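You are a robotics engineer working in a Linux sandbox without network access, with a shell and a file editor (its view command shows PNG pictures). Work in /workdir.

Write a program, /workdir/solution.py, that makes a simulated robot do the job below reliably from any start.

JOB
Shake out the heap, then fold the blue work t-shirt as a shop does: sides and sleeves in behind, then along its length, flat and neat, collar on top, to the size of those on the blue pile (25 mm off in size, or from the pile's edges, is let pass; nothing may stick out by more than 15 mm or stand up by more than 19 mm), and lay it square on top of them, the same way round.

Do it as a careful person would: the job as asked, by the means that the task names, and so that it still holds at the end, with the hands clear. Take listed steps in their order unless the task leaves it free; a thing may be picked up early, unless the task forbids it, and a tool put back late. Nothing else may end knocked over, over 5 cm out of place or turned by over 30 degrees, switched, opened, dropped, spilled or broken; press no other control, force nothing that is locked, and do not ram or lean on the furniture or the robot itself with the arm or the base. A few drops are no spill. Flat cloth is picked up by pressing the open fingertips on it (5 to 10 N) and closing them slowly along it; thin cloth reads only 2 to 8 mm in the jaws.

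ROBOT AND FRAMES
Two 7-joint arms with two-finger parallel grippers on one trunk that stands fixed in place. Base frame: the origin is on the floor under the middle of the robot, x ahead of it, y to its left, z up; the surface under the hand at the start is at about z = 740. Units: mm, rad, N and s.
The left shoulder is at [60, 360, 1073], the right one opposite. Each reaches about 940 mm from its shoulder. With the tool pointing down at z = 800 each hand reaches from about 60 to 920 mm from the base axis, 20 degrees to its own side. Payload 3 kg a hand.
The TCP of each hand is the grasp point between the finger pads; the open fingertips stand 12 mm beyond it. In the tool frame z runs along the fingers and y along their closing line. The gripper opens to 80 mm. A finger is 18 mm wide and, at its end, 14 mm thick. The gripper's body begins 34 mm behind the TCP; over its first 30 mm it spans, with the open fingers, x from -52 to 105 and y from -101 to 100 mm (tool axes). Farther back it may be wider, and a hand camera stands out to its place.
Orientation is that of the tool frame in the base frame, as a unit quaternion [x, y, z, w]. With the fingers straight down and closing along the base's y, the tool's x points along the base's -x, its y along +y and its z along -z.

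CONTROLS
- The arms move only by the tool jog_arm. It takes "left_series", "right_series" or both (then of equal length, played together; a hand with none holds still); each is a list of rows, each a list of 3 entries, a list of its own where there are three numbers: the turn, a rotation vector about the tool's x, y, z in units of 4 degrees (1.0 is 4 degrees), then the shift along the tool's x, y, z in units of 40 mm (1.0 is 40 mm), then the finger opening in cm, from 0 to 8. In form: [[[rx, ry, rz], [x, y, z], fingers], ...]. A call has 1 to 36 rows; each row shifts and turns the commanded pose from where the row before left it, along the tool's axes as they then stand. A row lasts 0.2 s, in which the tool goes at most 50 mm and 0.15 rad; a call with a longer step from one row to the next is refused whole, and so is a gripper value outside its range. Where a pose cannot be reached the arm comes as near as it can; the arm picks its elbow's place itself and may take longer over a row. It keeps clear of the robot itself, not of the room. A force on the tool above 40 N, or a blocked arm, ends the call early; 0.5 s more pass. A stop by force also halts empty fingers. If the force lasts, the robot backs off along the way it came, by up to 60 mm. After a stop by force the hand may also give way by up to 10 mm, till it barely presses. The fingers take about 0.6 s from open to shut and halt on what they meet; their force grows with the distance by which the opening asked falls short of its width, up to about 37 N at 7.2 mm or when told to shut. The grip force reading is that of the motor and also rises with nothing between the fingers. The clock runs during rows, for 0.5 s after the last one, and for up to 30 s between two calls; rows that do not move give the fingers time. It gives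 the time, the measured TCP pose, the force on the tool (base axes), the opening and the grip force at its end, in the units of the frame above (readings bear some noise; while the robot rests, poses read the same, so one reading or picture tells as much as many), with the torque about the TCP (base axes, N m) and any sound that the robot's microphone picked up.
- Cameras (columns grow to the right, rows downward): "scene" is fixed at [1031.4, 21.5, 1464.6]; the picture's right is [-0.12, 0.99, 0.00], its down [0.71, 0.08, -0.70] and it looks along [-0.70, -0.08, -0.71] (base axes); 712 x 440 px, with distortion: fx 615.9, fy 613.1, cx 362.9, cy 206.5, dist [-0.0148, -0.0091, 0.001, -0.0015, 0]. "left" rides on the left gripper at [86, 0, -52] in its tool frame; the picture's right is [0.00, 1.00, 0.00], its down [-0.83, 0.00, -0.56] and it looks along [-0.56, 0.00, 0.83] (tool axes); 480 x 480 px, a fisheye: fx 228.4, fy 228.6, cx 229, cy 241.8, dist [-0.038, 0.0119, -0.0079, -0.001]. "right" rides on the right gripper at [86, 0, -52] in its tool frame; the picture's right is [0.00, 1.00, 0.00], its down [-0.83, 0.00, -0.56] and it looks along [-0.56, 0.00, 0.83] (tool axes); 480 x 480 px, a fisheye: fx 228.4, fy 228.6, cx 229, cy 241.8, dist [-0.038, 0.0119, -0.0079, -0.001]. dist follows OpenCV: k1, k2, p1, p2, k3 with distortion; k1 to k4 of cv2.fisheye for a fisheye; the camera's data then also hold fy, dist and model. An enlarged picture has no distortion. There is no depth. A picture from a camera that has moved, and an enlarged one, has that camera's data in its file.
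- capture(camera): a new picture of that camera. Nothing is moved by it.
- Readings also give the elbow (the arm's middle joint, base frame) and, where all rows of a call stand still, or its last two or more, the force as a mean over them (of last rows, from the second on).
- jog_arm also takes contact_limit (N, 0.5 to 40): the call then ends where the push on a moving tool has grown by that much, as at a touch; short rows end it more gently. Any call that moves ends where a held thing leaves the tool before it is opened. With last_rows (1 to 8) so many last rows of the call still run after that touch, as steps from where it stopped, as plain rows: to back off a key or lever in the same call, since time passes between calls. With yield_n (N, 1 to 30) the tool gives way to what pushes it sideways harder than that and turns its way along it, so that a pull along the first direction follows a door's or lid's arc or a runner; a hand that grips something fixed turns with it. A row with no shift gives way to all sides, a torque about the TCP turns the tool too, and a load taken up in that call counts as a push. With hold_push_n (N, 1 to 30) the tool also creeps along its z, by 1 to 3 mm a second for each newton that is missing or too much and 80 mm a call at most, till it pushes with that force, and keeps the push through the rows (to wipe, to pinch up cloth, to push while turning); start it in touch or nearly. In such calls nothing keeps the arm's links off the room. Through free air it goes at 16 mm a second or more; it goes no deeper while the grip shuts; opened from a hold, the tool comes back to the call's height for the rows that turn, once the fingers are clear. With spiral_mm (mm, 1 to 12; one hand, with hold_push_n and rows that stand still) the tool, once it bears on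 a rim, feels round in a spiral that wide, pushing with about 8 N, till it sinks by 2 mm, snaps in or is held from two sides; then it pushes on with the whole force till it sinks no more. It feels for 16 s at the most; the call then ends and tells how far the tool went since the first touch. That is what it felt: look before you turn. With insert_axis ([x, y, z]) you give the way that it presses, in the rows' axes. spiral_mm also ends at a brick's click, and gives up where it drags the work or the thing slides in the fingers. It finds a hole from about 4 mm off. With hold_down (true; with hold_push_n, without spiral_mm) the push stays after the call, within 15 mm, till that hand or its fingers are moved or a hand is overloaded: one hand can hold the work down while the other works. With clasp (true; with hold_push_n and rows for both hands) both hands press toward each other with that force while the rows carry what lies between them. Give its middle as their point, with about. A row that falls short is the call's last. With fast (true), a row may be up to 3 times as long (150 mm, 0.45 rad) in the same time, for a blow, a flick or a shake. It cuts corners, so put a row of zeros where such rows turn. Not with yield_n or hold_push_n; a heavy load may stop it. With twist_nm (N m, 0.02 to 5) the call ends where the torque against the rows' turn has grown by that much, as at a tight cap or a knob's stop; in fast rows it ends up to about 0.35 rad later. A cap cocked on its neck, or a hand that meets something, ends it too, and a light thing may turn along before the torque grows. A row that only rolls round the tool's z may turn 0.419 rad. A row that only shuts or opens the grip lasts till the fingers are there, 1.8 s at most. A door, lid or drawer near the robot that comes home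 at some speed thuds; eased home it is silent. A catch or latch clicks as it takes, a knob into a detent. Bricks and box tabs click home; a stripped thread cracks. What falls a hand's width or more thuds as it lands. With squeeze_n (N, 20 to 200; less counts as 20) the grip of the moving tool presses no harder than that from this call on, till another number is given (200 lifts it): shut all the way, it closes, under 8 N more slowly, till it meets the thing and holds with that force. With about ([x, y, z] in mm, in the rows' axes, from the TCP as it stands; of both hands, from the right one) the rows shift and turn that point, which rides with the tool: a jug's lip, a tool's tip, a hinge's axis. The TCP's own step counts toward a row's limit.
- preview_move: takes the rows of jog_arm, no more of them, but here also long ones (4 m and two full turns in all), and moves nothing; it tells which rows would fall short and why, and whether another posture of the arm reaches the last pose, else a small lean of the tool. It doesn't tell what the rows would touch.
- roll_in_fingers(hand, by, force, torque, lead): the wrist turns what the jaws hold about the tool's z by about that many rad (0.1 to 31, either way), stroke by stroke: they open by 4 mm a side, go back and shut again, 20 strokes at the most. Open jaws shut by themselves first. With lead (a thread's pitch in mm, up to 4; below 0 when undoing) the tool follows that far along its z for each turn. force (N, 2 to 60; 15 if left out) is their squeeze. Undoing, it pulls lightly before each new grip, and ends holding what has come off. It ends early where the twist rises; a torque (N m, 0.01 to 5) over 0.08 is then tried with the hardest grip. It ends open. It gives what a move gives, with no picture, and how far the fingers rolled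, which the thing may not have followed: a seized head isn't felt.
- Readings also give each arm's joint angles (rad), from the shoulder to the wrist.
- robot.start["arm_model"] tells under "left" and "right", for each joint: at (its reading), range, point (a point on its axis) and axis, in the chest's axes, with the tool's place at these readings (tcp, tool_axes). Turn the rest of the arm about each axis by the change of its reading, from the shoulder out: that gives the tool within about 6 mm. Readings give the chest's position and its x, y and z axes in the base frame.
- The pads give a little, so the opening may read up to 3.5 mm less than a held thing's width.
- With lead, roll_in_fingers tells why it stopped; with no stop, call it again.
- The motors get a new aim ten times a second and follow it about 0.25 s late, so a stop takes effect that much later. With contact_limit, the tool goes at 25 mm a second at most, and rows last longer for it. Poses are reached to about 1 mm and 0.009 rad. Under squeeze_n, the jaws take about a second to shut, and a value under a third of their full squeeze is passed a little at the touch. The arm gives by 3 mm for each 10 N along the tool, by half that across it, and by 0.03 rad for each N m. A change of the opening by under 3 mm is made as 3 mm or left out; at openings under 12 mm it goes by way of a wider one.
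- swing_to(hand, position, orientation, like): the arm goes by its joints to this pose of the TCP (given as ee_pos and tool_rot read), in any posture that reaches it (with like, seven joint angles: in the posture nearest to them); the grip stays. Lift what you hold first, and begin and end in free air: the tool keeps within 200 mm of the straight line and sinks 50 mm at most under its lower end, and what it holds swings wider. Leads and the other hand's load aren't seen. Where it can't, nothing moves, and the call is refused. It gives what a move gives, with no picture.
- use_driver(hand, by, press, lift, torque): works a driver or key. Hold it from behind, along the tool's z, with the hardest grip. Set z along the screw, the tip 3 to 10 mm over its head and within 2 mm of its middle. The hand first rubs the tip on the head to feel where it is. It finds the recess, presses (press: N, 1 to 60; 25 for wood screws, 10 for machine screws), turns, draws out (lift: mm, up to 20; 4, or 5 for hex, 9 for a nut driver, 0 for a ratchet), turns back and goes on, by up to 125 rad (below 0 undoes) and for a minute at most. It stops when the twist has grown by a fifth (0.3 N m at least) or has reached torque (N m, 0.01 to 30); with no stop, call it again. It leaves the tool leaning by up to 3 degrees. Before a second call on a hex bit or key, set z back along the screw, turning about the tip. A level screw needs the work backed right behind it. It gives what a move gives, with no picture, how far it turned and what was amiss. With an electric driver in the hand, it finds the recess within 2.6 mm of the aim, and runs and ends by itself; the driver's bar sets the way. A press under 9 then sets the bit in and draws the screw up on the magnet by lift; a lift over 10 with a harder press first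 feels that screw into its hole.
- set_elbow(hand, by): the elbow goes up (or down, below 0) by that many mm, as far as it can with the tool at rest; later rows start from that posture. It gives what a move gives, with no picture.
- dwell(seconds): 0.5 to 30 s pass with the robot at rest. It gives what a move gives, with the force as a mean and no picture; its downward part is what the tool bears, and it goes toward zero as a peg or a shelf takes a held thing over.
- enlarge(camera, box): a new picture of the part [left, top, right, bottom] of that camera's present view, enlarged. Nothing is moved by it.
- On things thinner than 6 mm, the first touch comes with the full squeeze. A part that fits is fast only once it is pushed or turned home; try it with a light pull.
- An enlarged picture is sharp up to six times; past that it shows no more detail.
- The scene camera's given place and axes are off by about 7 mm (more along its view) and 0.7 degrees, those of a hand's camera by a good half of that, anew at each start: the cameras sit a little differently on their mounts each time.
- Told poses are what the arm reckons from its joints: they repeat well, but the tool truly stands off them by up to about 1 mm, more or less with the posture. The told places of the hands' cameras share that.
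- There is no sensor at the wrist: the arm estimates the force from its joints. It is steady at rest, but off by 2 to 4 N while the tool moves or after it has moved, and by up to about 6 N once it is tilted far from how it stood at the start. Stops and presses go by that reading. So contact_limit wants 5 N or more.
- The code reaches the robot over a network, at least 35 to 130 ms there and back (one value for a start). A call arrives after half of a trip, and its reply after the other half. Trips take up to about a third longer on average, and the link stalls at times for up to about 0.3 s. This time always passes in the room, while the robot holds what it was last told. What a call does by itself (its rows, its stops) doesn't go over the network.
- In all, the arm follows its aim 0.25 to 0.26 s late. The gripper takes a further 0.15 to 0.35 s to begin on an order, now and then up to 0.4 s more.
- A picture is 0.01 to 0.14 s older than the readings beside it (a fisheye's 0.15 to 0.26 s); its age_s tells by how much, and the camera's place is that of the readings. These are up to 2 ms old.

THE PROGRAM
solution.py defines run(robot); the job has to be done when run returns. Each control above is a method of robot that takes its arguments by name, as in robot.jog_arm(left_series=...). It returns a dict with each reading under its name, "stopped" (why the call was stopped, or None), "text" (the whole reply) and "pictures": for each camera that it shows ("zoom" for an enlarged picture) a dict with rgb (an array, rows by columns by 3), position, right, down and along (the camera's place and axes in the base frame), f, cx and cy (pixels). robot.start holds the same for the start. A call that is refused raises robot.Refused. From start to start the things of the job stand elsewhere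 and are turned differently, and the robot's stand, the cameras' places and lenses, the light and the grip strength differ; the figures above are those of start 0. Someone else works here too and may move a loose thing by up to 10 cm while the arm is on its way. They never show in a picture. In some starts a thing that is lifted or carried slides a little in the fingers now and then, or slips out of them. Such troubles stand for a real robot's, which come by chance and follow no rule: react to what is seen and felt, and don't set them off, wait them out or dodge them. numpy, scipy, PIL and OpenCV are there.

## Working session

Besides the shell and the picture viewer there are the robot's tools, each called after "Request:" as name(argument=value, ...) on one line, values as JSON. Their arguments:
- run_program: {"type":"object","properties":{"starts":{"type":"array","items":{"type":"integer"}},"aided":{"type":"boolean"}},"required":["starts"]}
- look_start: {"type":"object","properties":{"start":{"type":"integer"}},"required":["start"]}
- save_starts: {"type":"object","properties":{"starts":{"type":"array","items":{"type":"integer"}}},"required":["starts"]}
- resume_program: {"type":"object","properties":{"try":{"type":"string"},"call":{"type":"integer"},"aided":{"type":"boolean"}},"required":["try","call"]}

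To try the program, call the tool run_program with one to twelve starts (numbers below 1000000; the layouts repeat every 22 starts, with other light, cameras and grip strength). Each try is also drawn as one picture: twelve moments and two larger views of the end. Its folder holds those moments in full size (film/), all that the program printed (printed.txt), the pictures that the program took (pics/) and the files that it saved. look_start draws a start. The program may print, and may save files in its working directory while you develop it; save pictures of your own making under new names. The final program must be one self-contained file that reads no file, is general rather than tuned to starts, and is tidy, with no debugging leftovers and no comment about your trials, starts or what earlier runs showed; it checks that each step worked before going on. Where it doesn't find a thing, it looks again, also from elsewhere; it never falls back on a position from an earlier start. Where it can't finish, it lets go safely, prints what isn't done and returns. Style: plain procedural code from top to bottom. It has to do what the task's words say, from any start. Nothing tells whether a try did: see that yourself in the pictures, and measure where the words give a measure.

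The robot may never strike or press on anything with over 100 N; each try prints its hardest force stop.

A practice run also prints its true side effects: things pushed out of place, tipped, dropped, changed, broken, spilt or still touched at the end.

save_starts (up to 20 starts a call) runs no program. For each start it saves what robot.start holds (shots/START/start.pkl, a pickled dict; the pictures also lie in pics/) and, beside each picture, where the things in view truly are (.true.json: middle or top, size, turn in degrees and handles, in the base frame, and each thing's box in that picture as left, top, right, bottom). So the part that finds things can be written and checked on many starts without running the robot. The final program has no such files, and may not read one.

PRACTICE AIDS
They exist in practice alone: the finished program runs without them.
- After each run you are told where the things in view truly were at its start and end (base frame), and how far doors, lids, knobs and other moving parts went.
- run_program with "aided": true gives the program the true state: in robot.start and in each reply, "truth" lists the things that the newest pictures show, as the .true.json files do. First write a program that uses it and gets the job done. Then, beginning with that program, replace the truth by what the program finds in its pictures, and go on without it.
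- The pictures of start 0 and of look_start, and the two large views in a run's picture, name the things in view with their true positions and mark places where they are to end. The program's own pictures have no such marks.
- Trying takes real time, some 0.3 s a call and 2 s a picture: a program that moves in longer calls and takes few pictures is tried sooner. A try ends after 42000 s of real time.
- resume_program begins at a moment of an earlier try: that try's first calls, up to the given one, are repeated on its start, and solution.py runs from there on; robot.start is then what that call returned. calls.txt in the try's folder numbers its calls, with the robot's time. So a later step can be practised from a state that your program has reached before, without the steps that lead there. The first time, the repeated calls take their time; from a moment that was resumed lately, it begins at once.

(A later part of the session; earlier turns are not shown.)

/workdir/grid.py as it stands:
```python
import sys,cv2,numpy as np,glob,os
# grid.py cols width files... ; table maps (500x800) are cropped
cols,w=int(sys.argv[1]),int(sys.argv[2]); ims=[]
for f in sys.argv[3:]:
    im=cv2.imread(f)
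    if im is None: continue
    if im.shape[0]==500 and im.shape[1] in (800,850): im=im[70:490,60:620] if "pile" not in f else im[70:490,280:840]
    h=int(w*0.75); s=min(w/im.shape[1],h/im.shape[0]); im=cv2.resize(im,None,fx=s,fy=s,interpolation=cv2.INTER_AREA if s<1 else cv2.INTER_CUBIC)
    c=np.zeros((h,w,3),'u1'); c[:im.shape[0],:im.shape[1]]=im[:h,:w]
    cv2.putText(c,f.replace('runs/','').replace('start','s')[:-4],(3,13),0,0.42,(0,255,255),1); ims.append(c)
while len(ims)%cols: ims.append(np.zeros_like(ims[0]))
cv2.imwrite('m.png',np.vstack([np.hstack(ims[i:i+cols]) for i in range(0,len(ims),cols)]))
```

```bash
cd /workdir; for s in 4 0 19 8 20; do echo "== $s"; grep -E "^\[(facedown|strip|aim|packet|ends|smooth|result|TRUE|pushed|!!)|!!" runs/027_start$s/log.txt | sed -e 's/ own .*//' -e 's/ wall=[0-9]*//' -e 's/ q=\[[^]]*\]//g'| cut -c1-300; done; python3 - <<'E'
import cv2,numpy as np,glob
ims=[]
for s in (4,0,19,8,20):
    f=sorted(glob.glob(f'runs/027_start{s}/scan*.png')); print(f); ims.append(cv2.imread(f[1]))
cv2.imwrite('m.png',np.hstack(ims))
E
```

```text
== 4
[facedown] t=133.1 fit=[480.9, 7.8, -90.7] miss=5.1 hemwidth=374.2 armpit=351.7 crease=[353.0, -277.4] up=-89.6
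[strip] t=151.8 widths=[268.1, 270.1, 274.1, 278.1, 274.1, 272.0, 278.1, 276.0] length=685.3 crease=[363.4, -296.4] up=-90.4
[aim] t=169.2 end=[505.7, -136.0] x=499.6 tip=-214.0 top=-204.0
[packet] t=183.7 size=[330.5, 278.8] widths=[276.4, 276.9, 276.9, 276.9, 282.3, 283.9, 282.9, 280.6] mids=[134.5, 137.5, 138.8, 140.1, 140.7, 140.5, 140.9, 143.1] up=-92.2
[ends] t=183.7 lengths=[296.4, 302.5] left=[393.3, -168.0] right=[607.6, -166.2]
[pushed] t=205.8 off=[22.0, 2.1] yaw=13.4 home_yaw=1.0
[packet] t=218.4 size=[329.6, 279.4] widths=[276.4, 276.8, 276.8, 278.3, 280.5, 282.5, 282.6, 280.5] mids=[136.0, 137.0, 140.1, 140.2, 140.6, 140.5, 139.9, 143.9] up=-92.0
[ends] t=218.4 lengths=[296.4, 302.6] left=[394.5, -168.1] right=[608.7, -168.2]
[smooth] t=256.3 base=33.0 top=56.0 median=34.0 shorts=[35.0, 46.0] shift=[-41.4, 15.6] box=[-170.0, -158.0, 154.0, 134.0] true=[([524, -453, 777], 13.0), ([536, -440, 757], 11.0)]
[smooth] t=312.3 base=33.0 top=40.0 median=26.0 shorts=[17.9, 33.4] shift=[-27.0, 17.3] box=[-166.0, -158.0, 158.0, 136.0] true=[([524, -453, 777], 13.0), ([536, -440, 757], 11.0)]
[smooth] t=363.9 base=33.0 top=40.0 median=24.0 shorts=[10.1, 19.4] shift=[-15.6, 16.8] box=[-166.0, -156.0, 160.0, 136.0] true=[([524, -453, 777], 13.0), ([536, -440, 757], 11.0)]
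[result] t=405.6 top=40.0 median=24.0 shorts=[10.8, 24.0] shift=[-18.6, 18.1] box=[-166.0, -154.0, 162.0, 136.0] bare=[-166.0, -124.0, 156.0, 122.0]
[TRUE] t=405.6 top=38.0 centre=[-33, -11] corners=[[-168, 121], [-163, -153], [127, -138], [122, 116]] hem/cuffs=[[105, 32], [113, -57], [9, 13], [-66, -21]] neck=[134, 15]
[TRUE] t=423.5 top=38.0 centre=[-34, -11] corners=[[-165, -153], [125, -140], [123, 114], [-168, 122]] hem/cuffs=[[104, 30], [112, -59], [10, 12], [-67, -20]] neck=[133, 13]
[pushed] t=423.5 off=[4.6, -9.9] yaw=-4.5 home_yaw=1.0
== 0
[facedown] t=140.8 fit=[526.5, 126.1, -89.2] miss=6.4 hemwidth=383.7 armpit=366.0 crease=[396.3, -148.6] up=-90.1
[strip] t=165.6 widths=[280.3, 284.3, 286.3, 288.1, 284.3, 282.3, 286.2, 284.3] length=680.1 crease=[406.2, -214.4] up=-90.8
[aim] t=186.8 end=[548.1, -68.0] x=545.1 tip=-146.0 top=-134.0
[packet] t=197.0 size=[357.9, 289.4] widths=[289.2, 287.8, 288.7, 289.0, 289.5, 289.9, 293.2, 296.8] mids=[140.4, 142.0, 143.6, 144.5, 146.4, 145.8, 145.9, 143.5] up=-93.8
[ends] t=197.0 lengths=[322.6, 333.0] left=[430.0, -83.7] right=[643.8, -94.3]
[pushed] t=218.5 off=[7.5, 0.1] yaw=26.4 home_yaw=6.9
[packet] t=230.8 size=[358.5, 289.3] widths=[289.3, 287.7, 286.8, 288.8, 289.2, 290.4, 292.7, 297.6] mids=[140.2, 141.7, 143.7, 144.1, 145.8, 145.8, 145.5, 143.3] up=-93.7
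[ends] t=230.8 lengths=[322.6, 333.4] left=[432.6, -83.7] right=[646.4, -94.4]
[smooth] t=264.8 base=43.0 top=62.0 median=30.0 shorts=[39.7, 9.5] shift=[-20.1, 31.7] box=[-196.0, -148.0, 174.0, 172.0] true=[([539, -420, 777], 27.0), ([547, -419, 757], 24.0)]
[!! setback the shirt is bunched up setback] t=264.8
[TRUE] t=288.6 top=45.0 centre=[-32, 7] corners=[[-143, 167], [-192, -110], [103, -138], [162, 121]] hem/cuffs=[[150, 52], [104, -89], [-44, -39], [-28, -28]] neck=[134, -3]
[pushed] t=288.6 off=[9.1, 3.4] yaw=10.4 home_yaw=6.9
== 19
[facedown] t=140.0 fit=[451.1, 49.0, -91.0] miss=4.6 hemwidth=378.2 armpit=368.5 crease=[306.0, -212.0] up=-90.1
[strip] t=162.8 widths=[268.1, 274.1, 280.2, 284.1, 282.1, 278.1, 280.1, 278.1] length=685.0 crease=[317.6, -262.0] up=-90.4
[aim] t=179.3 end=[467.4, -88.0] x=454.4 tip=-166.0 top=-160.0
[packet] t=191.7 size=[329.6, 280.4] widths=[282.1, 280.3, 278.5, 278.6, 280.3, 282.3, 280.5, 282.3] mids=[135.8, 137.4, 139.3, 140.1, 140.1, 140.0, 139.7, 141.4] up=-91.4
[ends] t=191.7 lengths=[284.2, 306.4] left=[355.9, -112.0] right=[569.9, -118.1]
[pushed] t=212.9 off=[3.7, -5.3] yaw=0.1 home_yaw=-4.3
[packet] t=226.5 size=[329.2, 280.2] widths=[280.1, 280.3, 278.5, 278.5, 280.2, 280.5, 280.5, 282.2] mids=[136.9, 137.4, 139.3, 140.0, 140.0, 140.6, 139.4, 141.1] up=-91.3
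[ends] t=226.5 lengths=[282.2, 308.2] left=[356.2, -112.0] right=[570.1, -118.1]
   jog t=234.2 rows=0 | l [355, -111, 761] err=[0, 3, -1] 0.7deg F=[-1, -1, 5] w=17.0 | r [574, -118, 761] err=[2, 2, -1] 0.6deg F=[1, 0, 4] w=15.7 !! stopped in row 6 (left hand): the held thing left the tool; the commanded pose is now the measured one
[smooth] t=267.1 base=39.0 top=78.0 median=30.0 shorts=[45.3, 32.1] shift=[-37.7, 20.6] box=[-176.0, -142.0, 158.0, 168.0] true=[([486, -383, 777], 0.0), ([503, -380, 757], -2.0)]
[!! setback the shirt is bunched up setback] t=267.1
[TRUE] t=295.5 top=60.0 centre=[-43, 4] corners=[[-140, -131], [96, -147], [117, 124], [-167, 157]] hem/cuffs=[[105, 42], [78, -64], [-2, 30], [-59, -34]] neck=[115, -3]
[pushed] t=295.5 off=[3.0, 0.5] yaw=-3.1 home_yaw=-4.3
== 8
[facedown] t=148.0 fit=[509.9, 223.6, -87.3] miss=6.3 hemwidth=379.9 armpit=376.2 crease=[383.4, -87.8] up=-90.6
[strip] t=167.7 widths=[268.8, 276.8, 282.7, 280.7, 290.2, 294.3, 292.8, 286.7] length=671.2 crease=[398.8, 15.6] up=-92.0
[aim] t=190.6 end=[537.6, -2.0] x=532.7 tip=-80.0 top=-74.0
[packet] t=200.6 size=[352.1, 286.0] widths=[296.0, 284.0, 286.0, 286.0, 288.0, 288.0, 286.0, 282.0] mids=[146.4, 142.3, 143.3, 143.2, 142.2, 142.1, 143.1, 143.0] up=-89.9
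[ends] t=200.6 lengths=[320.0, 324.0] left=[424.0, -20.0] right=[638.1, -22.0]
[pushed] t=220.8 off=[8.3, 1.6] yaw=15.5 home_yaw=-6.3
[packet] t=237.7 size=[352.1, 287.0] widths=[294.0, 284.0, 286.0, 288.0, 288.0, 288.0, 286.0, 282.0] mids=[145.4, 142.3, 143.3, 142.2, 142.2, 142.1, 143.1, 143.0] up=-89.9
[ends] t=237.7 lengths=[320.0, 326.0] left=[423.7, -20.0] right=[637.7, -24.0]
[smooth] t=273.4 base=41.0 top=48.0 median=30.0 shorts=[15.9, 13.3] shift=[-14.6, 9.3] box=[-180.0, -154.0, 170.0, 154.0] true=[([608, -301, 777], 15.0), ([620, -291, 757], 13.0)]
[smooth] t=332.0 base=41.0 top=50.0 median=24.0 shorts=[8.1, -0.5] shift=[-3.6, 7.8] box=[-176.0, -154.0, 178.0, 154.0] true=[([608, -301, 777], 15.0), ([620, -291, 757], 13.0)]
[smooth] t=381.1 base=41.0 top=36.0 median=24.0 shorts=[2.7, -0.6] shift=[-1.0, 6.6] box=[-174.0, -154.0, 178.0, 154.0] true=[([608, -301, 777], 15.0), ([620, -291, 757], 13.0)]
[result] t=421.5 top=50.0 median=24.0 shorts=[3.6, 0.6] shift=[-2.1, 7.1] box=[-174.0, -154.0, 180.0, 152.0] bare=[-172.0, -134.0, 164.0, 134.0]
[TRUE] t=421.5 top=29.0 centre=[-14, -8] corners=[[-158, 148], [-163, -146], [145, -147], [156, 127]] hem/cuffs=[[152, 48], [138, -68], [11, -16], [4, -39]] neck=[153, -9]
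[TRUE] t=441.4 top=29.0 centre=[-15, -8] corners=[[-166, -143], [142, -149], [158, 124], [-157, 150]] hem/cuffs=[[152, 46], [137, -70], [11, -16], [3, -40]] neck=[153, -11]
[pushed] t=441.4 off=[7.5, -6.9] yaw=-7.4 home_yaw=-6.3
== 20
[facedown] t=140.4 fit=[431.0, 189.4, -90.5] miss=6.3 hemwidth=377.7 armpit=354.1 crease=[304.0, -97.0] up=-90.2
[strip] t=160.9 widths=[272.4, 272.4, 276.4, 282.4, 284.4, 282.4, 284.4, 288.4] length=681.3 crease=[312.2, -164.8] up=-91.0
   jog t=173.7 rows=2 | l [564, 327, 1082] err=[0, 0, 0] 0.2deg F=[0, 1, -3] w=3.5 | r [338, 317, 1082] err=[0, -10, 0] 0.1deg F=[0, 0, -2] w=3.1  !! right hand out of reach, approached as far as the arm can: row 1 (row 1: the arm would meet the other arm; short by 10.0 mm and 0.0 rad)
[aim] t=175.9 end=[470.5, -80.0] x=450.8 tip=-158.0 top=-148.0
[packet] t=187.0 size=[358.9, 282.6] widths=[282.6, 278.7, 276.8, 278.8, 282.7, 286.4, 284.8, 286.3] mids=[140.9, 138.3, 140.6, 140.9, 142.3, 141.5, 142.0, 142.6] up=-92.0
[ends] t=187.0 lengths=[336.4, 328.4] left=[356.4, -106.0] right=[570.5, -106.2]
[pushed] t=209.4 off=[1.2, -4.5] yaw=4.3 home_yaw=9.5
[packet] t=223.8 size=[357.4, 282.6] widths=[282.8, 279.0, 277.0, 281.0, 282.3, 283.0, 285.0, 284.5] mids=[138.9, 136.6, 139.2, 140.8, 141.8, 141.0, 141.6, 143.5] up=-92.5
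[ends] t=223.8 lengths=[336.5, 326.7] left=[355.9, -106.0] right=[570.1, -106.2]
   jog t=232.4 rows=0 | l [355, -106, 760] err=[1, 3, -2] 0.4deg F=[-1, 1, 4] w=16.8 | r [571, -106, 760] err=[-1, 3, -2] 0.6deg F=[0, -4, 3] w=16.1 !! stopped in row 6 (right hand): the held thing left the tool; the commanded pose is now the measured one
[smooth] t=261.9 base=39.0 top=48.0 median=30.0 shorts=[14.4, 4.8] shift=[-8.7, 24.6] box=[-168.0, -152.0, 172.0, 144.0] true=[([485, -380, 777], 4.0), ([501, -370, 757], 2.0)]
[smooth] t=287.1 base=39.0 top=74.0 median=26.0 shorts=[6.3, 2.9] shift=[-4.5, 27.8] box=[-168.0, -154.0, 172.0, 146.0] true=[([486, -380, 777], 4.0), ([501, -370, 757], 2.0)]
[!! setback the shirt is bunched up setback] t=287.1
[TRUE] t=316.9 top=43.0 centre=[-12, -9] corners=[[-143, 142], [-163, -140], [152, -136], [145, 131]] hem/cuffs=[[145, 40], [124, -81], [14, -3], [-12, -40]] neck=[150, 10]
[pushed] t=316.9 off=[3.9, -9.0] yaw=9.2 home_yaw=9.5
['runs/027_start4/scan1.png', 'runs/027_start4/scan2.png', 'runs/027_start4/scan3.png', 'runs/027_start4/scan4.png', 'runs/027_start4/scan5.png']
['runs/027_start0/scan1.png', 'runs/027_start0/scan2.png']
['runs/027_start19/scan1.png', 'runs/027_start19/scan2.png']
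['runs/027_start8/scan1.png', 'runs/027_start8/scan2.png', 'runs/027_start8/scan3.png', 'runs/027_start8/scan4.png', 'runs/027_start8/scan5.png']
['runs/027_start20/scan1.png', 'runs/027_start20/scan2.png', 'runs/027_start20/scan3.png']
```

View /workdir/m.png

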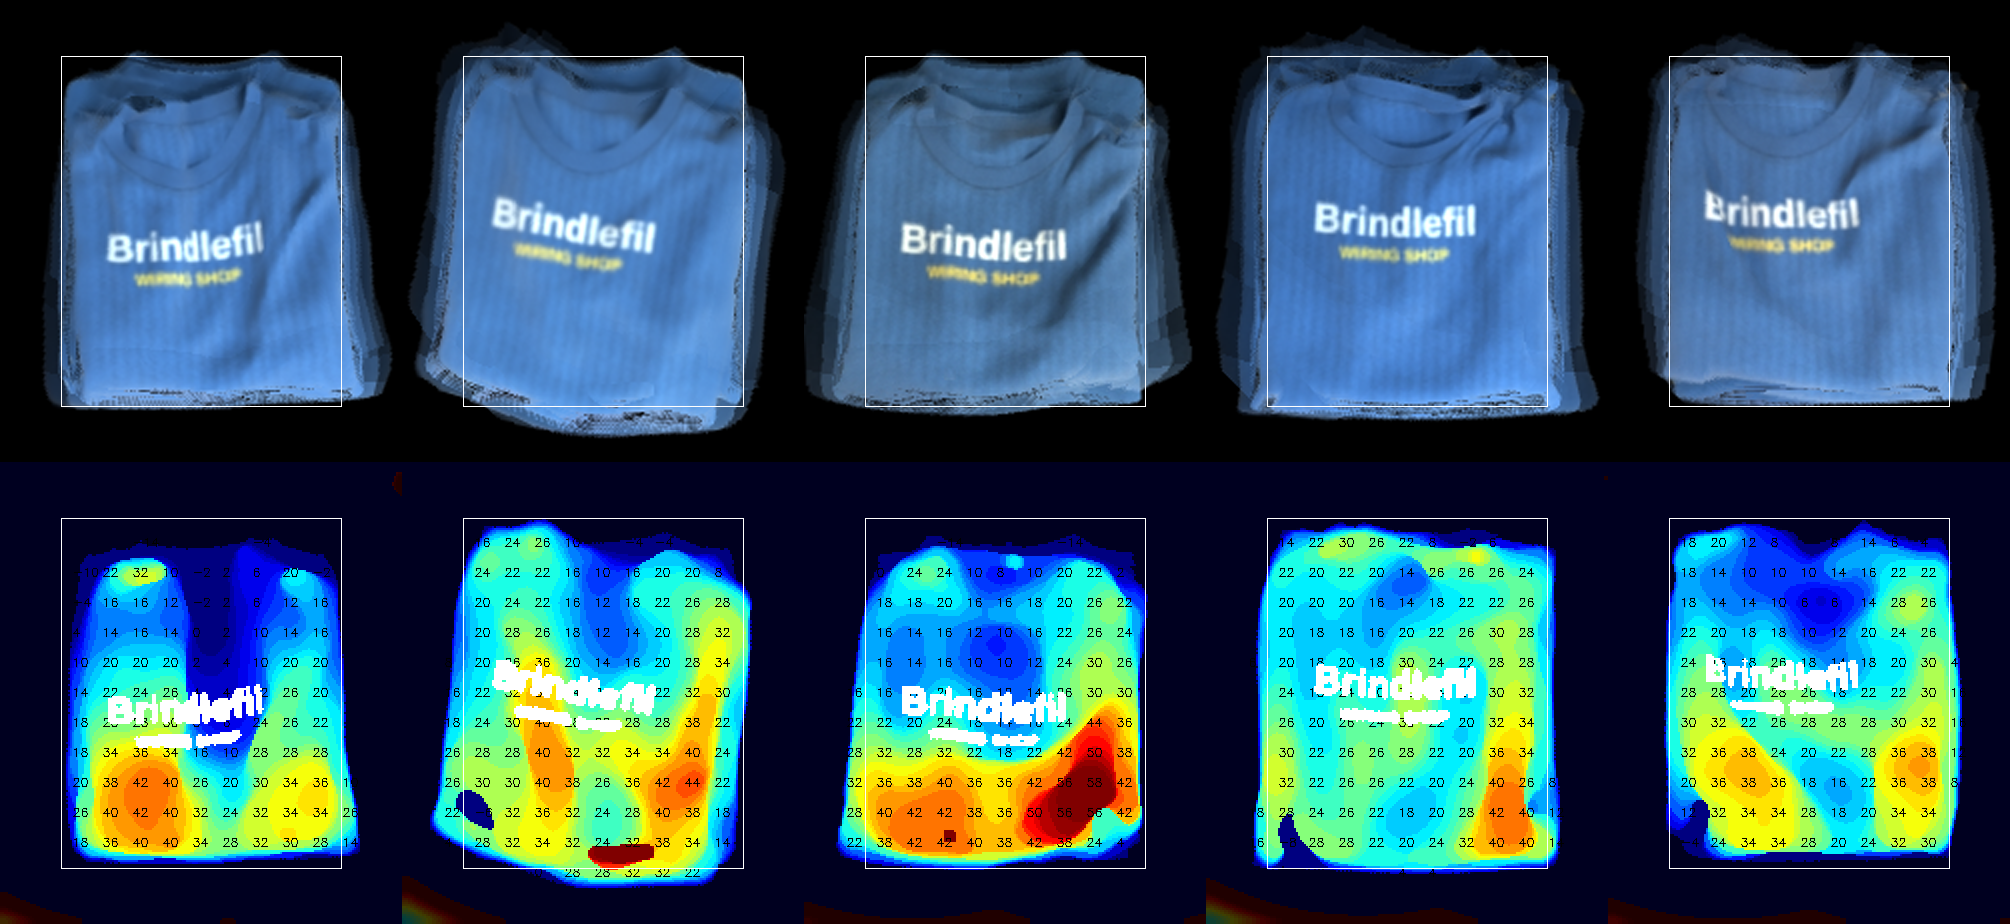

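```bash
cd /workdir; python3 grid.py 5 400 $(for s in 4 0 19 8 20; do ls runs/027_start$s/d*strip.png|tail -1; done) $(for s in 4 0 19 8 20; do ls runs/027_start$s/d*aim.png|tail -1; done) $(for s in 4 0 19 8 20; do ls runs/027_start$s/d*packet.png|tail -1; done) $(for s in 4 0 19 8 20; do ls runs/027_start$s/d*over_scene.png|tail -1; done) $(for s in 4 0 19 8 20; do ls runs/027_start$s/d*over_right.png|tail -1; done); for s in 4 0 19 8 20; do echo == $s;  grep -A12 -E "^\[ends" runs/027_start$s/log.txt | tail -12 | sed -e 's/ wall=[0-9]*//' -e 's/ q=\[[^]]*\]//g' -e 's/, /,/g' | cut -c1-200; done
```

```text
== 4
   jog t=220.4 rows=4 | l [419,201,1053] err=[-1,1,1] 0.5deg F=[0,-1,-1] w=79.8 
   jog t=222.7 rows=8 | l [392,-169,762] err=[-1,2,0] 0.5deg F=[0,3,5] w=69.1 | r [612,-169,763] err=[1,2,1] 0.3deg F=[2,1,0] w=69.5 
   jog t=228.9 rows=0 | l [392,-169,761] err=[-1,2,-1] 0.8deg F=[-1,3,9] w=8.0 | r [612,-166,761] err=[0,4,-1] 0.5deg F=[-2,2,8] w=9.9 
[pinched] t=228.9 own [[454,-168,766],[570,-163,761],[484,-95,756],[577,-89,745]] neck [490,-190,748] top 792.0 open 0.26
   jog t=235.1 rows=27 | l [312,-390,1086] err=[0,2,-4] 0.5deg F=[0,0,-2] w=6.3 | r [361,-600,1087] err=[-1,0,-2] 0.6deg F=[0,0,-3] w=8.4 
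[over] t=235.1 own [[330,-451,1082],[356,-558,1083],[339,-481,983],[365,-519,913]] neck [312,-486,1071] top 1095.0 open 0.08
   jog t=240.1 rows=21 | l [582,-330,816] err=[1,-2,3] 0.3deg F=[-2,0,2] w=6.3 | r [632,-536,816] err=[2,0,3] 0.5deg F=[0,-1,6] w=8.6 
[down] t=240.1 own [[609,-384,830],[626,-494,817],[528,-441,792],[458,-489,797]] neck [582,-429,823] top 840.0 open 0.22
   jog t=243.3 rows=4 | l [581,-330,814] err=[1,-3,1] 0.3deg F=[0,0,-2] w=30.4 | r [631,-536,814] err=[1,0,1] 0.5deg F=[0,0,0] w=30.4 
   jog t=244.6 rows=4 | l [625,-319,934] err=[1,-2,1] 0.4deg F=[0,-1,-3] w=30.4 | r [675,-526,933] err=[1,0,0] 0.4deg F=[0,-1,-2] w=29.4 
   jog t=247.6 rows=7 | l [480,250,1080] err=[0,0,-2] 0.7deg F=[0,-1,-1] w=79.8 
   jog t=249.6 rows=7 | r [494,-378,1002] err=[-1,0,0] 0.2deg F=[0,-1,-2] w=79.6 
== 0
   jog t=232.6 rows=3 | l [420,200,1051] err=[0,0,-1] 1.0deg F=[-1,-1,-1] w=80.0 
   jog t=234.8 rows=8 | l [428,-82,762] err=[-3,4,0] 0.4deg F=[-2,5,8] w=69.0 | r [647,-97,762] err=[-2,0,0] 0.8deg F=[-3,-2,8] w=69.8 
   jog t=239.5 rows=0 | l [430,-82,760] err=[-1,4,-2] 0.9deg F=[0,2,10] w=9.0 | r [647,-96,759] err=[-2,1,-3] 0.3deg F=[-2,0,9] w=2.0 
[pinched] t=239.5 own [[475,-94,776],[626,-99,745],[575,-10,761],[606,1,745]] neck [533,-120,744] top 785.0 open 0.27
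   jog t=245.7 rows=28 | l [318,-409,1114] err=[0,1,-4] 0.4deg F=[-1,0,-1] w=7.4 | r [415,-602,1118] err=[1,1,0] 0.5deg F=[0,0,0] w=2.0 
[over] t=245.7 own [[344,-450,1137],[400,-585,1098],[407,-537,941],[359,-544,959]] neck [333,-516,1100] top 1137.0 open 0.08
   jog t=250.9 rows=22 | l [591,-275,818] err=[0,0,4] 0.3deg F=[-1,0,3] w=7.4 | r [687,-468,814] err=[1,-1,1] 0.6deg F=[-1,0,2] w=2.0 
[down] t=250.9 own [[625,-308,837],[672,-453,801],[517,-475,793],[527,-458,812]] neck [627,-377,828] top 841.0 open 0.26
   jog t=252.6 rows=4 | l [591,-274,815] err=[0,1,2] 0.4deg F=[-2,0,0] w=29.6 | r [687,-468,814] err=[1,-1,1] 0.2deg F=[-1,-1,1] w=29.6 
   jog t=254.2 rows=4 | l [631,-254,935] err=[0,1,2] 0.4deg F=[0,2,1] w=29.6 | r [727,-448,934] err=[1,-1,1] 0.2deg F=[-1,-1,0] w=30.0 
   jog t=256.1 rows=6 | l [480,249,1082] err=[0,-1,0] 0.3deg F=[1,0,1] w=79.6 
   jog t=258.1 rows=7 | r [498,-371,1001] err=[0,-1,-1] 0.3deg F=[-1,-1,0] w=80.0 
== 19
   jog t=228.3 rows=3 | l [420,200,1053] err=[0,0,1] 0.3deg F=[0,-1,0] w=79.7 
   jog t=230.5 rows=8 | l [354,-112,763] err=[-1,2,1] 0.4deg F=[-2,2,9] w=69.1 | r [575,-121,763] err=[2,-1,1] 0.7deg F=[0,-1,4] w=70.1 
   jog t=234.2 rows=0 | l [355,-111,761] err=[0,3,-1] 0.7deg F=[-1,-1,5] w=17.0 | r [574,-118,761] err=[2,2,-1] 0.6deg F=[1,0,4] w=15.7 !! stopped in row 6 (left hand): the held thing left the tool; t
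   jog t=236.1 rows=0 | l [356,-111,763] err=[1,0,3] 0.4deg F=[2,3,10] w=7.7 | r [575,-117,760] err=[0,1,0] 0.3deg F=[0,1,8] w=8.2 
[pinched] t=236.1 own [[412,-114,771],[533,-99,749],[427,-45,752],[529,-29,745]] neck [459,-138,754] top 778.0 open 0.26
   jog t=242.1 rows=26 | l [294,-279,1082] err=[0,-1,-4] 0.5deg F=[-1,-2,1] w=7.0 | r [295,-492,1083] err=[0,-1,-3] 0.3deg F=[1,-1,0] w=6.9 
[over] t=242.1 own [[312,-336,1077],[298,-449,1052],[290,-357,964],[280,-424,926]] neck [268,-380,1072] top 1092.0 open 0.09
   jog t=247.0 rows=21 | l [565,-278,817] err=[0,-1,4] 0.4deg F=[-2,-1,7] w=7.4 | r [567,-493,816] err=[1,-2,2] 0.3deg F=[1,-1,8] w=7.5 
[down] t=247.0 own [[587,-333,818],[561,-449,803],[484,-353,794],[427,-416,803]] neck [548,-384,827] top 848.0 open 0.22
   jog t=254.1 rows=4 | l [565,-277,814] err=[0,0,1] 0.3deg F=[0,-1,2] w=30.2 | r [566,-492,813] err=[1,-1,0] 0.4deg F=[1,-1,1] w=30.2 
   jog t=255.4 rows=4 | l [610,-278,935] err=[-1,-1,2] 0.5deg F=[1,1,0] w=30.2 | r [611,-492,932] err=[0,-1,0] 0.4deg F=[1,-1,-2] w=30.2 
   jog t=258.3 rows=7 | l [481,250,1080] err=[1,0,-2] 0.3deg F=[0,-1,1] w=80.0 
== 8
   jog t=239.1 rows=3 | l [421,202,1052] err=[1,2,0] 0.4deg F=[1,0,1] w=79.7 
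   jog t=241.3 rows=8 | l [421,-22,762] err=[-1,0,0] 0.2deg F=[0,0,2] w=69.5 | r [639,-26,763] err=[-1,0,1] 0.7deg F=[-2,0,7] w=69.7 
   jog t=245.6 rows=0 | l [423,-21,760] err=[1,1,-2] 0.3deg F=[2,1,9] w=7.7 | r [639,-24,760] err=[-1,2,-2] 0.5deg F=[1,2,9] w=8.3 
[pinched] t=245.6 own [[476,-30,776],[605,-27,750],[546,62,762],[580,52,745]] neck [544,-46,751] top 793.0 open 0.26
   jog t=252.2 rows=26 | l [391,-248,1109] err=[-1,1,-4] 0.2deg F=[1,1,-1] w=7.0 | r [448,-454,1114] err=[-1,2,0] 0.4deg F=[0,1,-1] w=7.0 
[over] t=252.2 own [[411,-301,1127],[432,-423,1103],[454,-361,985],[422,-390,984]] neck [401,-367,1101] top 1134.0 open 0.06
   jog t=257.2 rows=21 | l [681,-170,815] err=[0,0,2] 0.2deg F=[-1,1,5] w=7.4 | r [739,-376,815] err=[2,-1,2] 0.3deg F=[1,0,4] w=7.4 
[down] t=257.2 own [[718,-212,833],[723,-345,814],[620,-313,792],[618,-339,802]] neck [691,-289,823] top 837.0 open 0.26
   jog t=260.5 rows=4 | l [680,-170,812] err=[0,0,-1] 0.2deg F=[0,1,0] w=30.4 | r [739,-377,812] err=[1,-1,-1] 0.2deg F=[3,0,1] w=30.2 
   jog t=262.2 rows=4 | l [724,-158,933] err=[0,0,0] 0.1deg F=[0,1,0] w=30.2 | r [782,-364,933] err=[1,-1,0] 0.2deg F=[1,0,0] w=30.2 
   jog t=264.2 rows=6 | l [480,251,1082] err=[0,1,0] 0.4deg F=[1,0,0] w=79.9 
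   jog t=266.2 rows=7 | r [581,-229,1001] err=[1,1,-1] 0.3deg F=[2,1,-1] w=79.9 
== 20
   jog t=225.8 rows=3 | l [420,200,1053] err=[0,0,1] 0.5deg F=[1,0,-2] w=79.8 
   jog t=228.4 rows=8 | l [355,-106,762] err=[1,2,0] 0.3deg F=[0,2,7] w=69.3 | r [572,-108,762] err=[-1,1,0] 0.4deg F=[0,-2,0] w=69.3 
   jog t=232.4 rows=0 | l [355,-106,760] err=[1,3,-2] 0.4deg F=[-1,1,4] w=16.8 | r [571,-106,760] err=[-1,3,-2] 0.6deg F=[0,-4,3] w=16.1 !! stopped in row 6 (right hand): the held thing left the tool;
   jog t=233.9 rows=0 | l [356,-105,761] err=[0,0,1] 0.2deg F=[-1,2,9] w=8.8 | r [571,-104,762] err=[0,1,1] 0.4deg F=[0,-2,8] w=6.6 
[pinched] t=233.9 own [[415,-109,766],[548,-98,749],[443,-39,749],[532,-31,745]] neck [453,-128,749] top 783.0 open 0.26
   jog t=240.1 rows=27 | l [286,-288,1118] err=[-1,0,-3] 0.3deg F=[0,1,-2] w=7.7 | r [303,-499,1122] err=[1,2,1] 0.8deg F=[0,-2,-3] w=5.6 
[over] t=240.1 own [[291,-349,1118],[302,-474,1105],[309,-397,993],[279,-434,972]] neck [266,-383,1105] top 1132.0 open 0.07
   jog t=245.2 rows=22 | l [593,-264,815] err=[0,0,2] 0.5deg F=[-1,2,2] w=7.7 | r [611,-477,816] err=[2,1,2] 0.5deg F=[2,-4,0] w=5.6 
[down] t=245.2 own [[610,-321,829],[604,-452,801],[499,-383,798],[475,-420,805]] neck [581,-362,819] top 833.0 open 0.25
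   jog t=248.0 rows=4 | l [592,-264,812] err=[-1,0,0] 0.3deg F=[0,1,-2] w=29.7 | r [611,-478,814] err=[2,0,1] 0.5deg F=[1,-4,-1] w=29.7 
   jog t=250.1 rows=4 | l [637,-261,931] err=[-1,0,-2] 0.4deg F=[1,2,-2] w=29.7 | r [655,-474,933] err=[1,0,0] 0.2deg F=[2,-3,-1] w=29.7 
   jog t=252.4 rows=7 | l [481,250,1082] err=[1,0,0] 0.7deg F=[-1,-1,-3] w=79.8 
```

View /workdir/m.png

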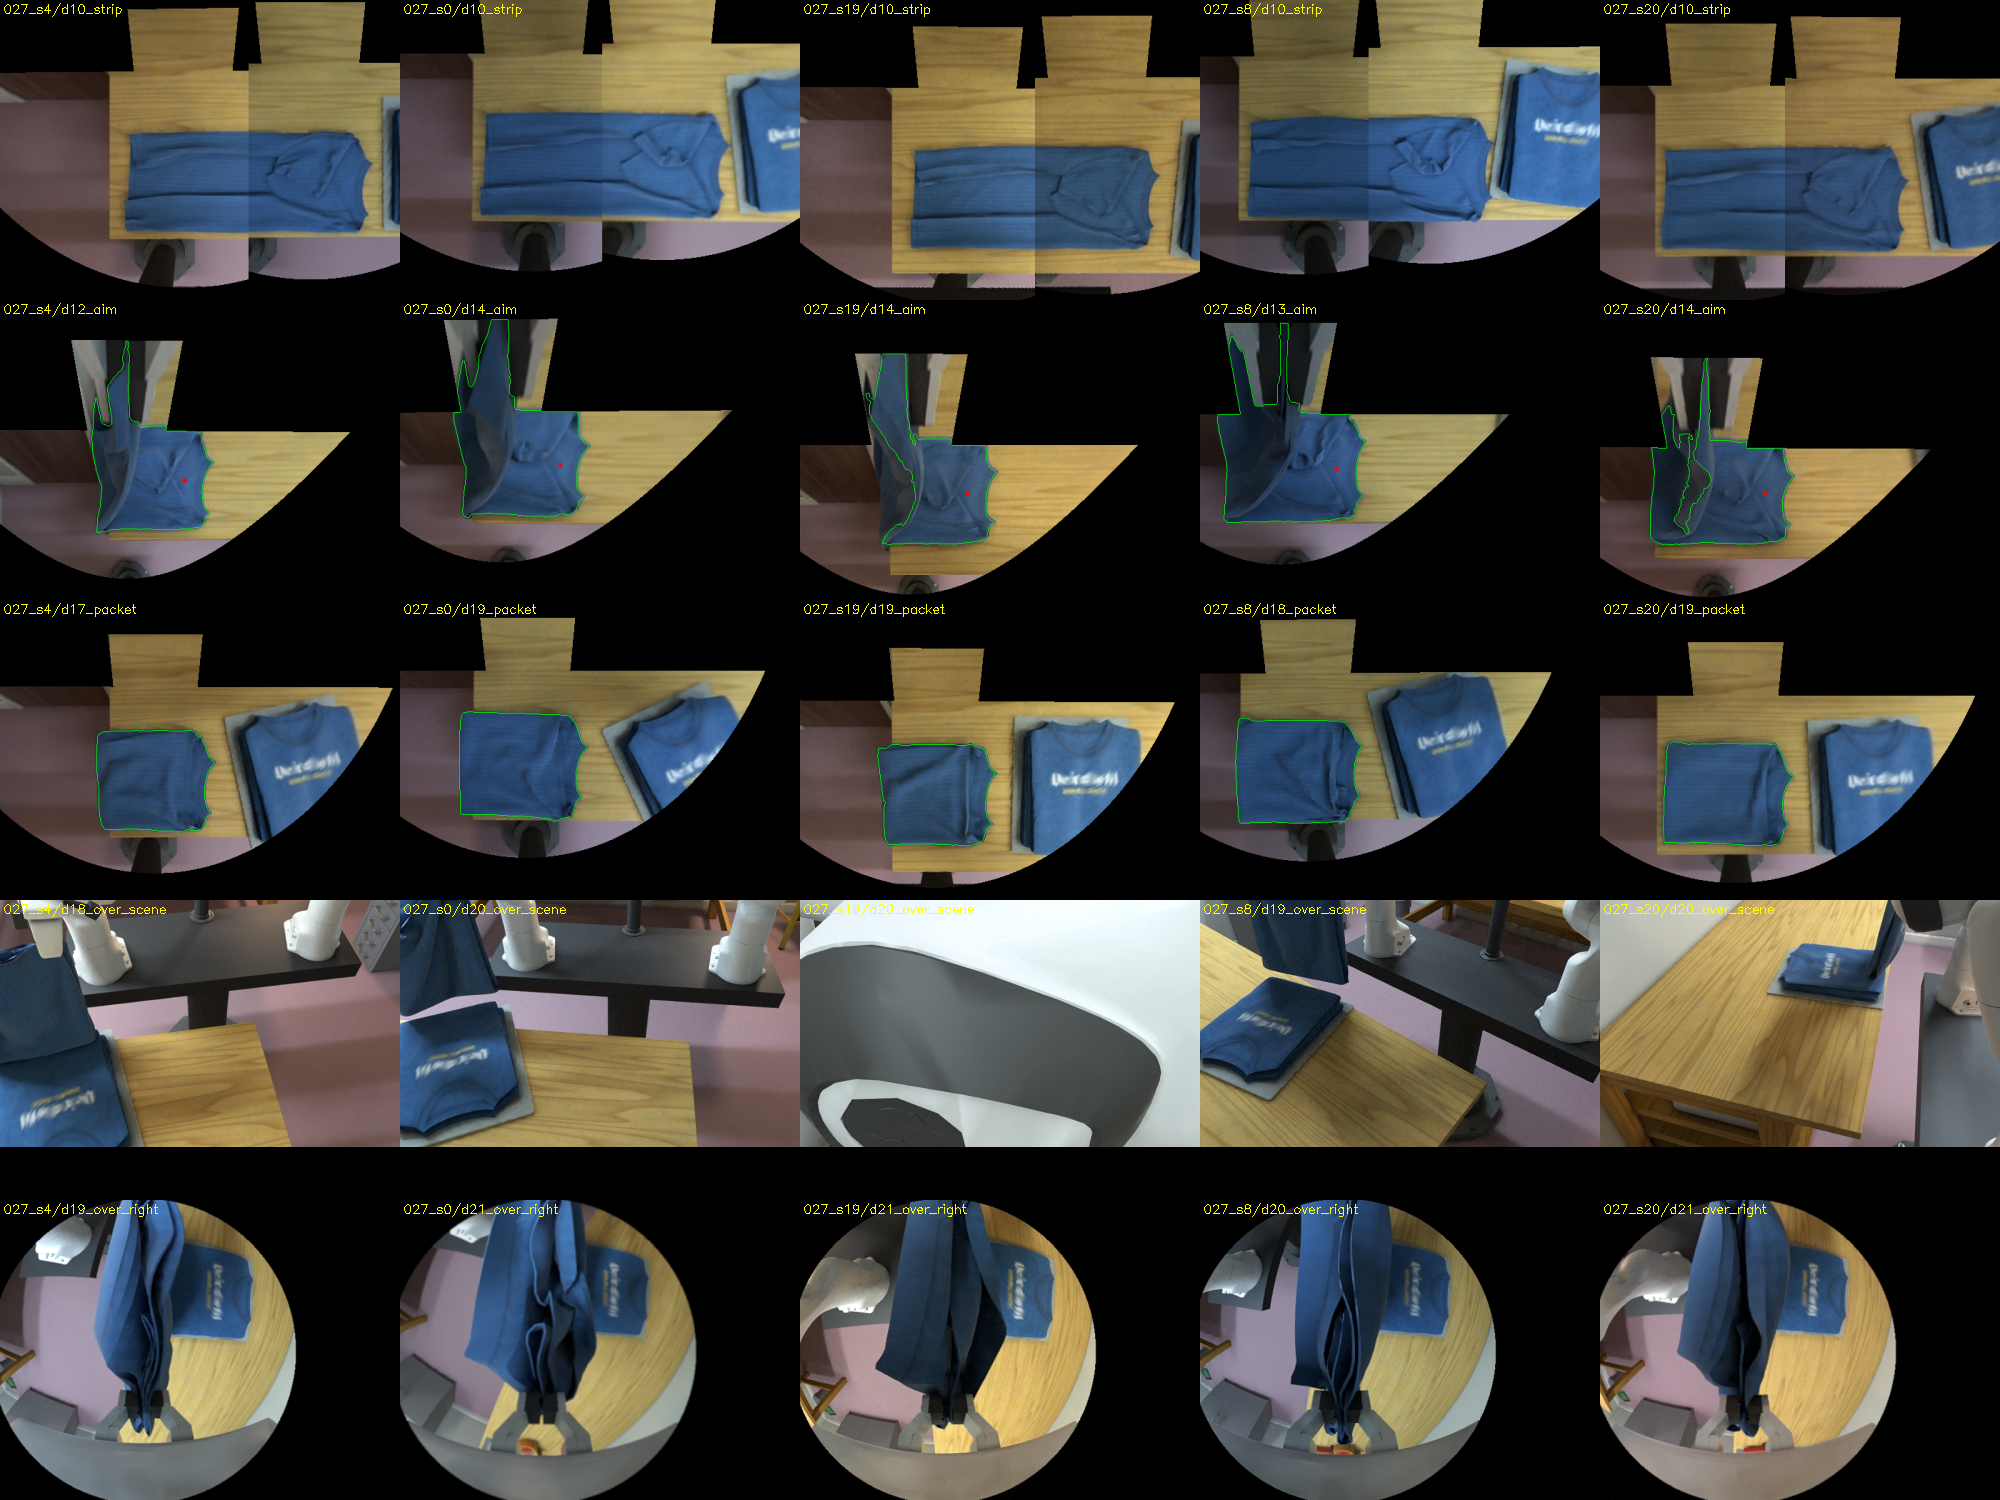

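```bash
cd /workdir; sed -e 's/ wall=[0-9]*//' -e 's/ q=\[[^]]*\]//g' -e 's/, /,/g' runs/027_start15/log.txt | sed -n '8,200p' | grep -E "^\[|!!|w=[0-9]\.[0-9]" | cut -c1-250; python3 grid.py 5 400 $(ls runs/027_start15/d*.png | tail -n +3 | grep -v close)
```

```text
[survey] t=8.7 near=288.0 left=130.0 pile_left=-682.5 own [[566,77,744],[599,-27,742],[447,57,752],[636,54,741]] neck [552,-130,744] top 885.0 open 0.12
[sleeve?] t=14.1 fit=[770.8,-535.2,133.8] miss=10.8 own [[566,77,744],[599,-27,742],[447,57,752],[636,54,741]] neck [552,-130,744] top 885.0 open 0.12
[sleeve?] t=14.1 fit=[722.0,-550.2,81.3] miss=11.6 own [[566,77,744],[599,-27,742],[447,57,752],[636,54,741]] neck [552,-130,744] top 885.0 open 0.12
[close] t=15.9 off=3.1 own [[566,77,744],[599,-27,742],[447,57,752],[636,54,741]] neck [552,-130,744] top 885.0 open 0.12
   jog t=27.4 rows=0 | r [459,32,755] err=[1,1,-16] 0.4deg F=[-1,-1,6] w=8.4 
[pinched] t=27.4 own [[566,77,744],[599,-27,742],[444,43,757],[636,54,741]] neck [552,-130,744] top 884.0 open 0.11
   jog t=31.8 rows=24 | r [501,-39,1543] err=[1,-39,1] 3.0deg F=[0,-1,-3] w=0.0 !! stopped in row 18 (right hand): the held thing left the tool; the commanded pose is now the measured one
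[!! setback stopped in row 18 (right hand): the held thing left the tool; the commanded pose is now the measured one setback] t=31.8 own [[572,-6,742],[407,-66,747],[550,96,741],[417,-82,741]] neck [472,28,746] top 859.0 open 0.15
[sleeve?] t=45.7 fit=[-57.2,95.3,9.9] miss=11.3 own [[572,-6,742],[407,-66,747],[550,96,741],[417,-82,741]] neck [473,28,746] top 858.0 open 0.15
[sleeve?] t=45.7 fit=[-42.2,133.4,-36.6] miss=10.9 own [[572,-6,742],[407,-66,747],[550,96,741],[417,-82,741]] neck [473,28,746] top 858.0 open 0.15
[close] t=49.3 off=6.2 own [[572,-6,742],[407,-66,747],[550,96,741],[417,-82,741]] neck [473,28,746] top 858.0 open 0.15
   jog t=55.0 rows=0 | r [554,104,758] err=[1,1,-13] 0.3deg F=[0,-1,8] w=6.8 
[pinched] t=55.0 own [[572,-6,742],[407,-66,747],[551,104,743],[417,-82,741]] neck [473,28,746] top 856.0 open 0.14
   jog t=62.2 rows=32 | r [502,-4,1536] err=[2,-4,-6] 0.5deg F=[-1,1,-6] w=6.5 
[hang] t=62.2 own [[497,51,844],[523,-66,1050],[509,2,1523],[521,125,954]] neck [559,-35,1272] top 1555.0 open 0.07
   jog t=66.4 rows=17 | r [500,-560,1221] err=[0,0,-1] 0.3deg F=[0,0,-3] w=6.5 | l [561,21,1041] err=[1,1,-1] 0.5deg F=[0,0,1] w=80.2 
[!! setback the shirt is not in view setback] t=66.4 own [[509,-215,748],[478,-535,742],[501,-559,1204],[506,-272,762]] neck [529,-561,936] top 1235.0 open 0.13
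   jog t=77.5 rows=21 | r [637,-88,864] err=[-1,2,2] 0.5deg F=[2,1,-4] w=6.1 
[sleeve?] t=91.3 fit=[428.0,451.9,-56.0] miss=10.3 own [[463,-70,741],[457,-135,742],[657,-115,788],[564,19,741]] neck [599,-159,805] top 853.0 open 0.16
[sleeve?] t=91.3 fit=[417.2,-614.2,55.3] miss=9.7 own [[463,-70,741],[457,-135,742],[657,-115,788],[564,19,741]] neck [599,-159,805] top 853.0 open 0.16
[close] t=93.1 off=1.0 own [[463,-70,741],[457,-135,742],[657,-115,788],[564,19,741]] neck [599,-159,805] top 853.0 open 0.16
   jog t=100.4 rows=0 | r [416,-72,754] err=[2,1,-17] 0.6deg F=[0,1,9] w=8.0 
[pinched] t=100.4 own [[465,-71,742],[458,-127,742],[657,-115,788],[564,19,741]] neck [598,-158,805] top 853.0 open 0.16
   jog t=106.1 rows=24 | r [503,2,1537] err=[3,2,-5] 0.5deg F=[-2,-1,-6] w=6.8 
[hang] t=106.1 own [[518,9,1434],[511,24,1482],[466,-3,1011],[442,28,989]] neck [509,-14,935] top 1572.0 open 0.07
   jog t=110.3 rows=17 | r [501,-561,1223] err=[1,-1,1] 0.3deg F=[1,0,-3] w=6.1 | l [562,21,1043] err=[2,1,1] 0.4deg F=[1,2,0] w=80.2 
[!! setback the shirt is not in view setback] t=110.3 own [[507,-536,1105],[492,-536,1154],[509,-462,745],[470,-363,741]] neck [528,-296,742] top 1249.0 open 0.14
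   jog t=121.4 rows=21 | r [636,-90,860] err=[-2,0,-2] 0.5deg F=[0,0,-2] w=5.7 
[sleeve?] t=135.0 fit=[741.6,384.2,-89.3] miss=10.7 own [[655,-91,788],[676,-70,778],[421,-99,759],[456,-32,747]] neck [487,-45,742] top 834.0 open 0.19
[sleeve?] t=135.0 fit=[352.4,378.6,-82.2] miss=13.0 own [[655,-91,788],[676,-70,778],[421,-99,759],[456,-32,747]] neck [487,-45,742] top 834.0 open 0.19
[close] t=139.4 off=27.4 own [[655,-91,788],[676,-70,778],[421,-99,759],[456,-32,747]] neck [487,-45,742] top 834.0 open 0.19
[sleeve?] t=143.2 fit=[740.1,384.3,-89.3] miss=10.7 own [[655,-91,788],[676,-70,778],[421,-99,759],[456,-32,747]] neck [487,-45,742] top 834.0 open 0.19
[sleeve?] t=143.2 fit=[349.9,377.5,-81.9] miss=13.0 own [[655,-91,788],[676,-70,778],[421,-99,759],[456,-32,747]] neck [487,-45,742] top 834.0 open 0.19
[close] t=146.9 off=26.7 own [[655,-91,788],[676,-70,778],[421,-99,759],[456,-32,747]] neck [487,-45,742] top 834.0 open 0.19
[sleeve?] t=150.8 fit=[487.7,-609.3,98.0] miss=11.2 own [[655,-91,788],[676,-70,778],[421,-99,759],[456,-32,747]] neck [487,-45,742] top 834.0 open 0.19
[sleeve?] t=150.8 fit=[341.5,373.9,-81.1] miss=13.0 own [[655,-91,788],[676,-70,778],[421,-99,759],[456,-32,747]] neck [487,-45,742] top 834.0 open 0.19
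[close] t=154.4 off=26.7 own [[655,-91,788],[676,-70,778],[421,-99,759],[456,-32,747]] neck [487,-45,742] top 834.0 open 0.19
   jog t=162.4 rows=0 | r [757,-41,754] err=[2,0,-17] 0.2deg F=[-1,0,9] w=3.8 
[pinched] t=162.4 own [[655,-91,788],[676,-69,777],[421,-99,759],[456,-32,747]] neck [487,-45,742] top 831.0 open 0.19
   jog t=169.7 rows=32 | r [498,6,1536] err=[-2,6,-6] 0.4deg F=[-2,-2,-5] w=3.0 
[hang] t=169.7 own [[566,-23,1300],[542,66,1459],[453,103,1020],[545,112,943]] neck [517,90,922] top 1565.0 open 0.07
   jog t=173.9 rows=17 | r [501,-560,1222] err=[1,0,0] 0.2deg F=[-1,0,-3] w=3.0 | l [558,19,1043] err=[-2,-1,1] 0.2deg F=[1,0,1] w=80.2 
[!! setback the shirt is not in view setback] t=173.9 own [[448,-592,973],[559,-523,1114],[478,-289,782],[596,-313,741]] neck [546,-246,748] top 1245.0 open 0.18
   jog t=185.5 rows=21 | r [638,-92,860] err=[0,-2,-2] 0.2deg F=[-1,1,-2] w=3.0 
[sleeve?] t=199.6 fit=[400.3,-570.2,90.9] miss=11.5 own [[569,-169,774],[734,-142,754],[554,25,745],[438,-97,741]] neck [532,-53,741] top 867.0 open 0.19
[sleeve?] t=199.6 fit=[643.6,468.4,-116.5] miss=8.4 own [[569,-169,774],[734,-142,754],[554,25,745],[438,-97,741]] neck [532,-53,741] top 867.0 open 0.19
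[close] t=201.3 off=1.4 own [[569,-169,774],[734,-142,754],[554,25,745],[438,-97,741]] neck [532,-53,741] top 867.0 open 0.19
   jog t=212.6 rows=0 | r [415,-44,755] err=[0,0,-16] 0.4deg F=[1,0,6] w=6.8 
[pinched] t=212.6 own [[569,-169,773],[734,-142,754],[554,25,745],[437,-74,741]] neck [532,-53,741] top 868.0 open 0.18
   jog t=218.8 rows=24 | r [505,2,1537] err=[5,2,-5] 0.4deg F=[-2,-2,-5] w=6.5 
[hang] t=218.8 own [[565,-35,1039],[580,5,843],[475,106,971],[516,7,1494]] neck [445,3,1274] top 1551.0 open 0.1
   jog t=223.2 rows=17 | r [500,-560,1221] err=[0,0,-1] 0.3deg F=[0,0,-5] w=6.5 | l [564,20,1042] err=[4,0,0] 0.4deg F=[1,1,0] w=80.2 
[tail] t=223.2 end=[576.2,-199.2] out=[-0.2,1.0] own [[553,-509,743],[562,-204,742],[402,-333,748],[498,-552,1167]] neck [462,-547,939] top 1231.0 open 0.21
   jog t=233.7 rows=0 | l [581,-220,759] err=[1,-1,-2] 0.3deg F=[-1,1,9] w=2.7 
[pinched] t=233.7 own [[553,-510,743],[589,-208,741],[402,-333,748],[498,-551,1167]] neck [462,-546,939] top 1231.0 open 0.21
   jog t=238.8 rows=22 | l [365,110,967] err=[-3,0,-5] 0.3deg F=[0,0,0] w=1.9 | r [346,-450,812] err=[-2,0,0] 0.6deg F=[0,1,-4] w=6.5 
[third] t=248.3 fit=[105.8,246.2,-64.5] miss=15.1 own [[607,-150,744],[404,88,839],[538,-76,745],[349,-453,765]] neck [424,-295,749] top 969.0 open 0.35
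   jog t=249.7 rows=3 | l [368,70,812] err=[0,0,0] 0.3deg F=[1,1,0] w=1.9 
[!! setback no shoulder came to lie flat setback] t=249.7 own [[607,-150,745],[391,85,753],[538,-76,746],[350,-453,765]] neck [424,-295,749] top 815.0 open 0.37
[end] t=260.6 own [[607,-150,745],[391,87,752],[538,-76,746],[350,-453,765]] neck [424,-295,749] top 819.0 open 0.37
```

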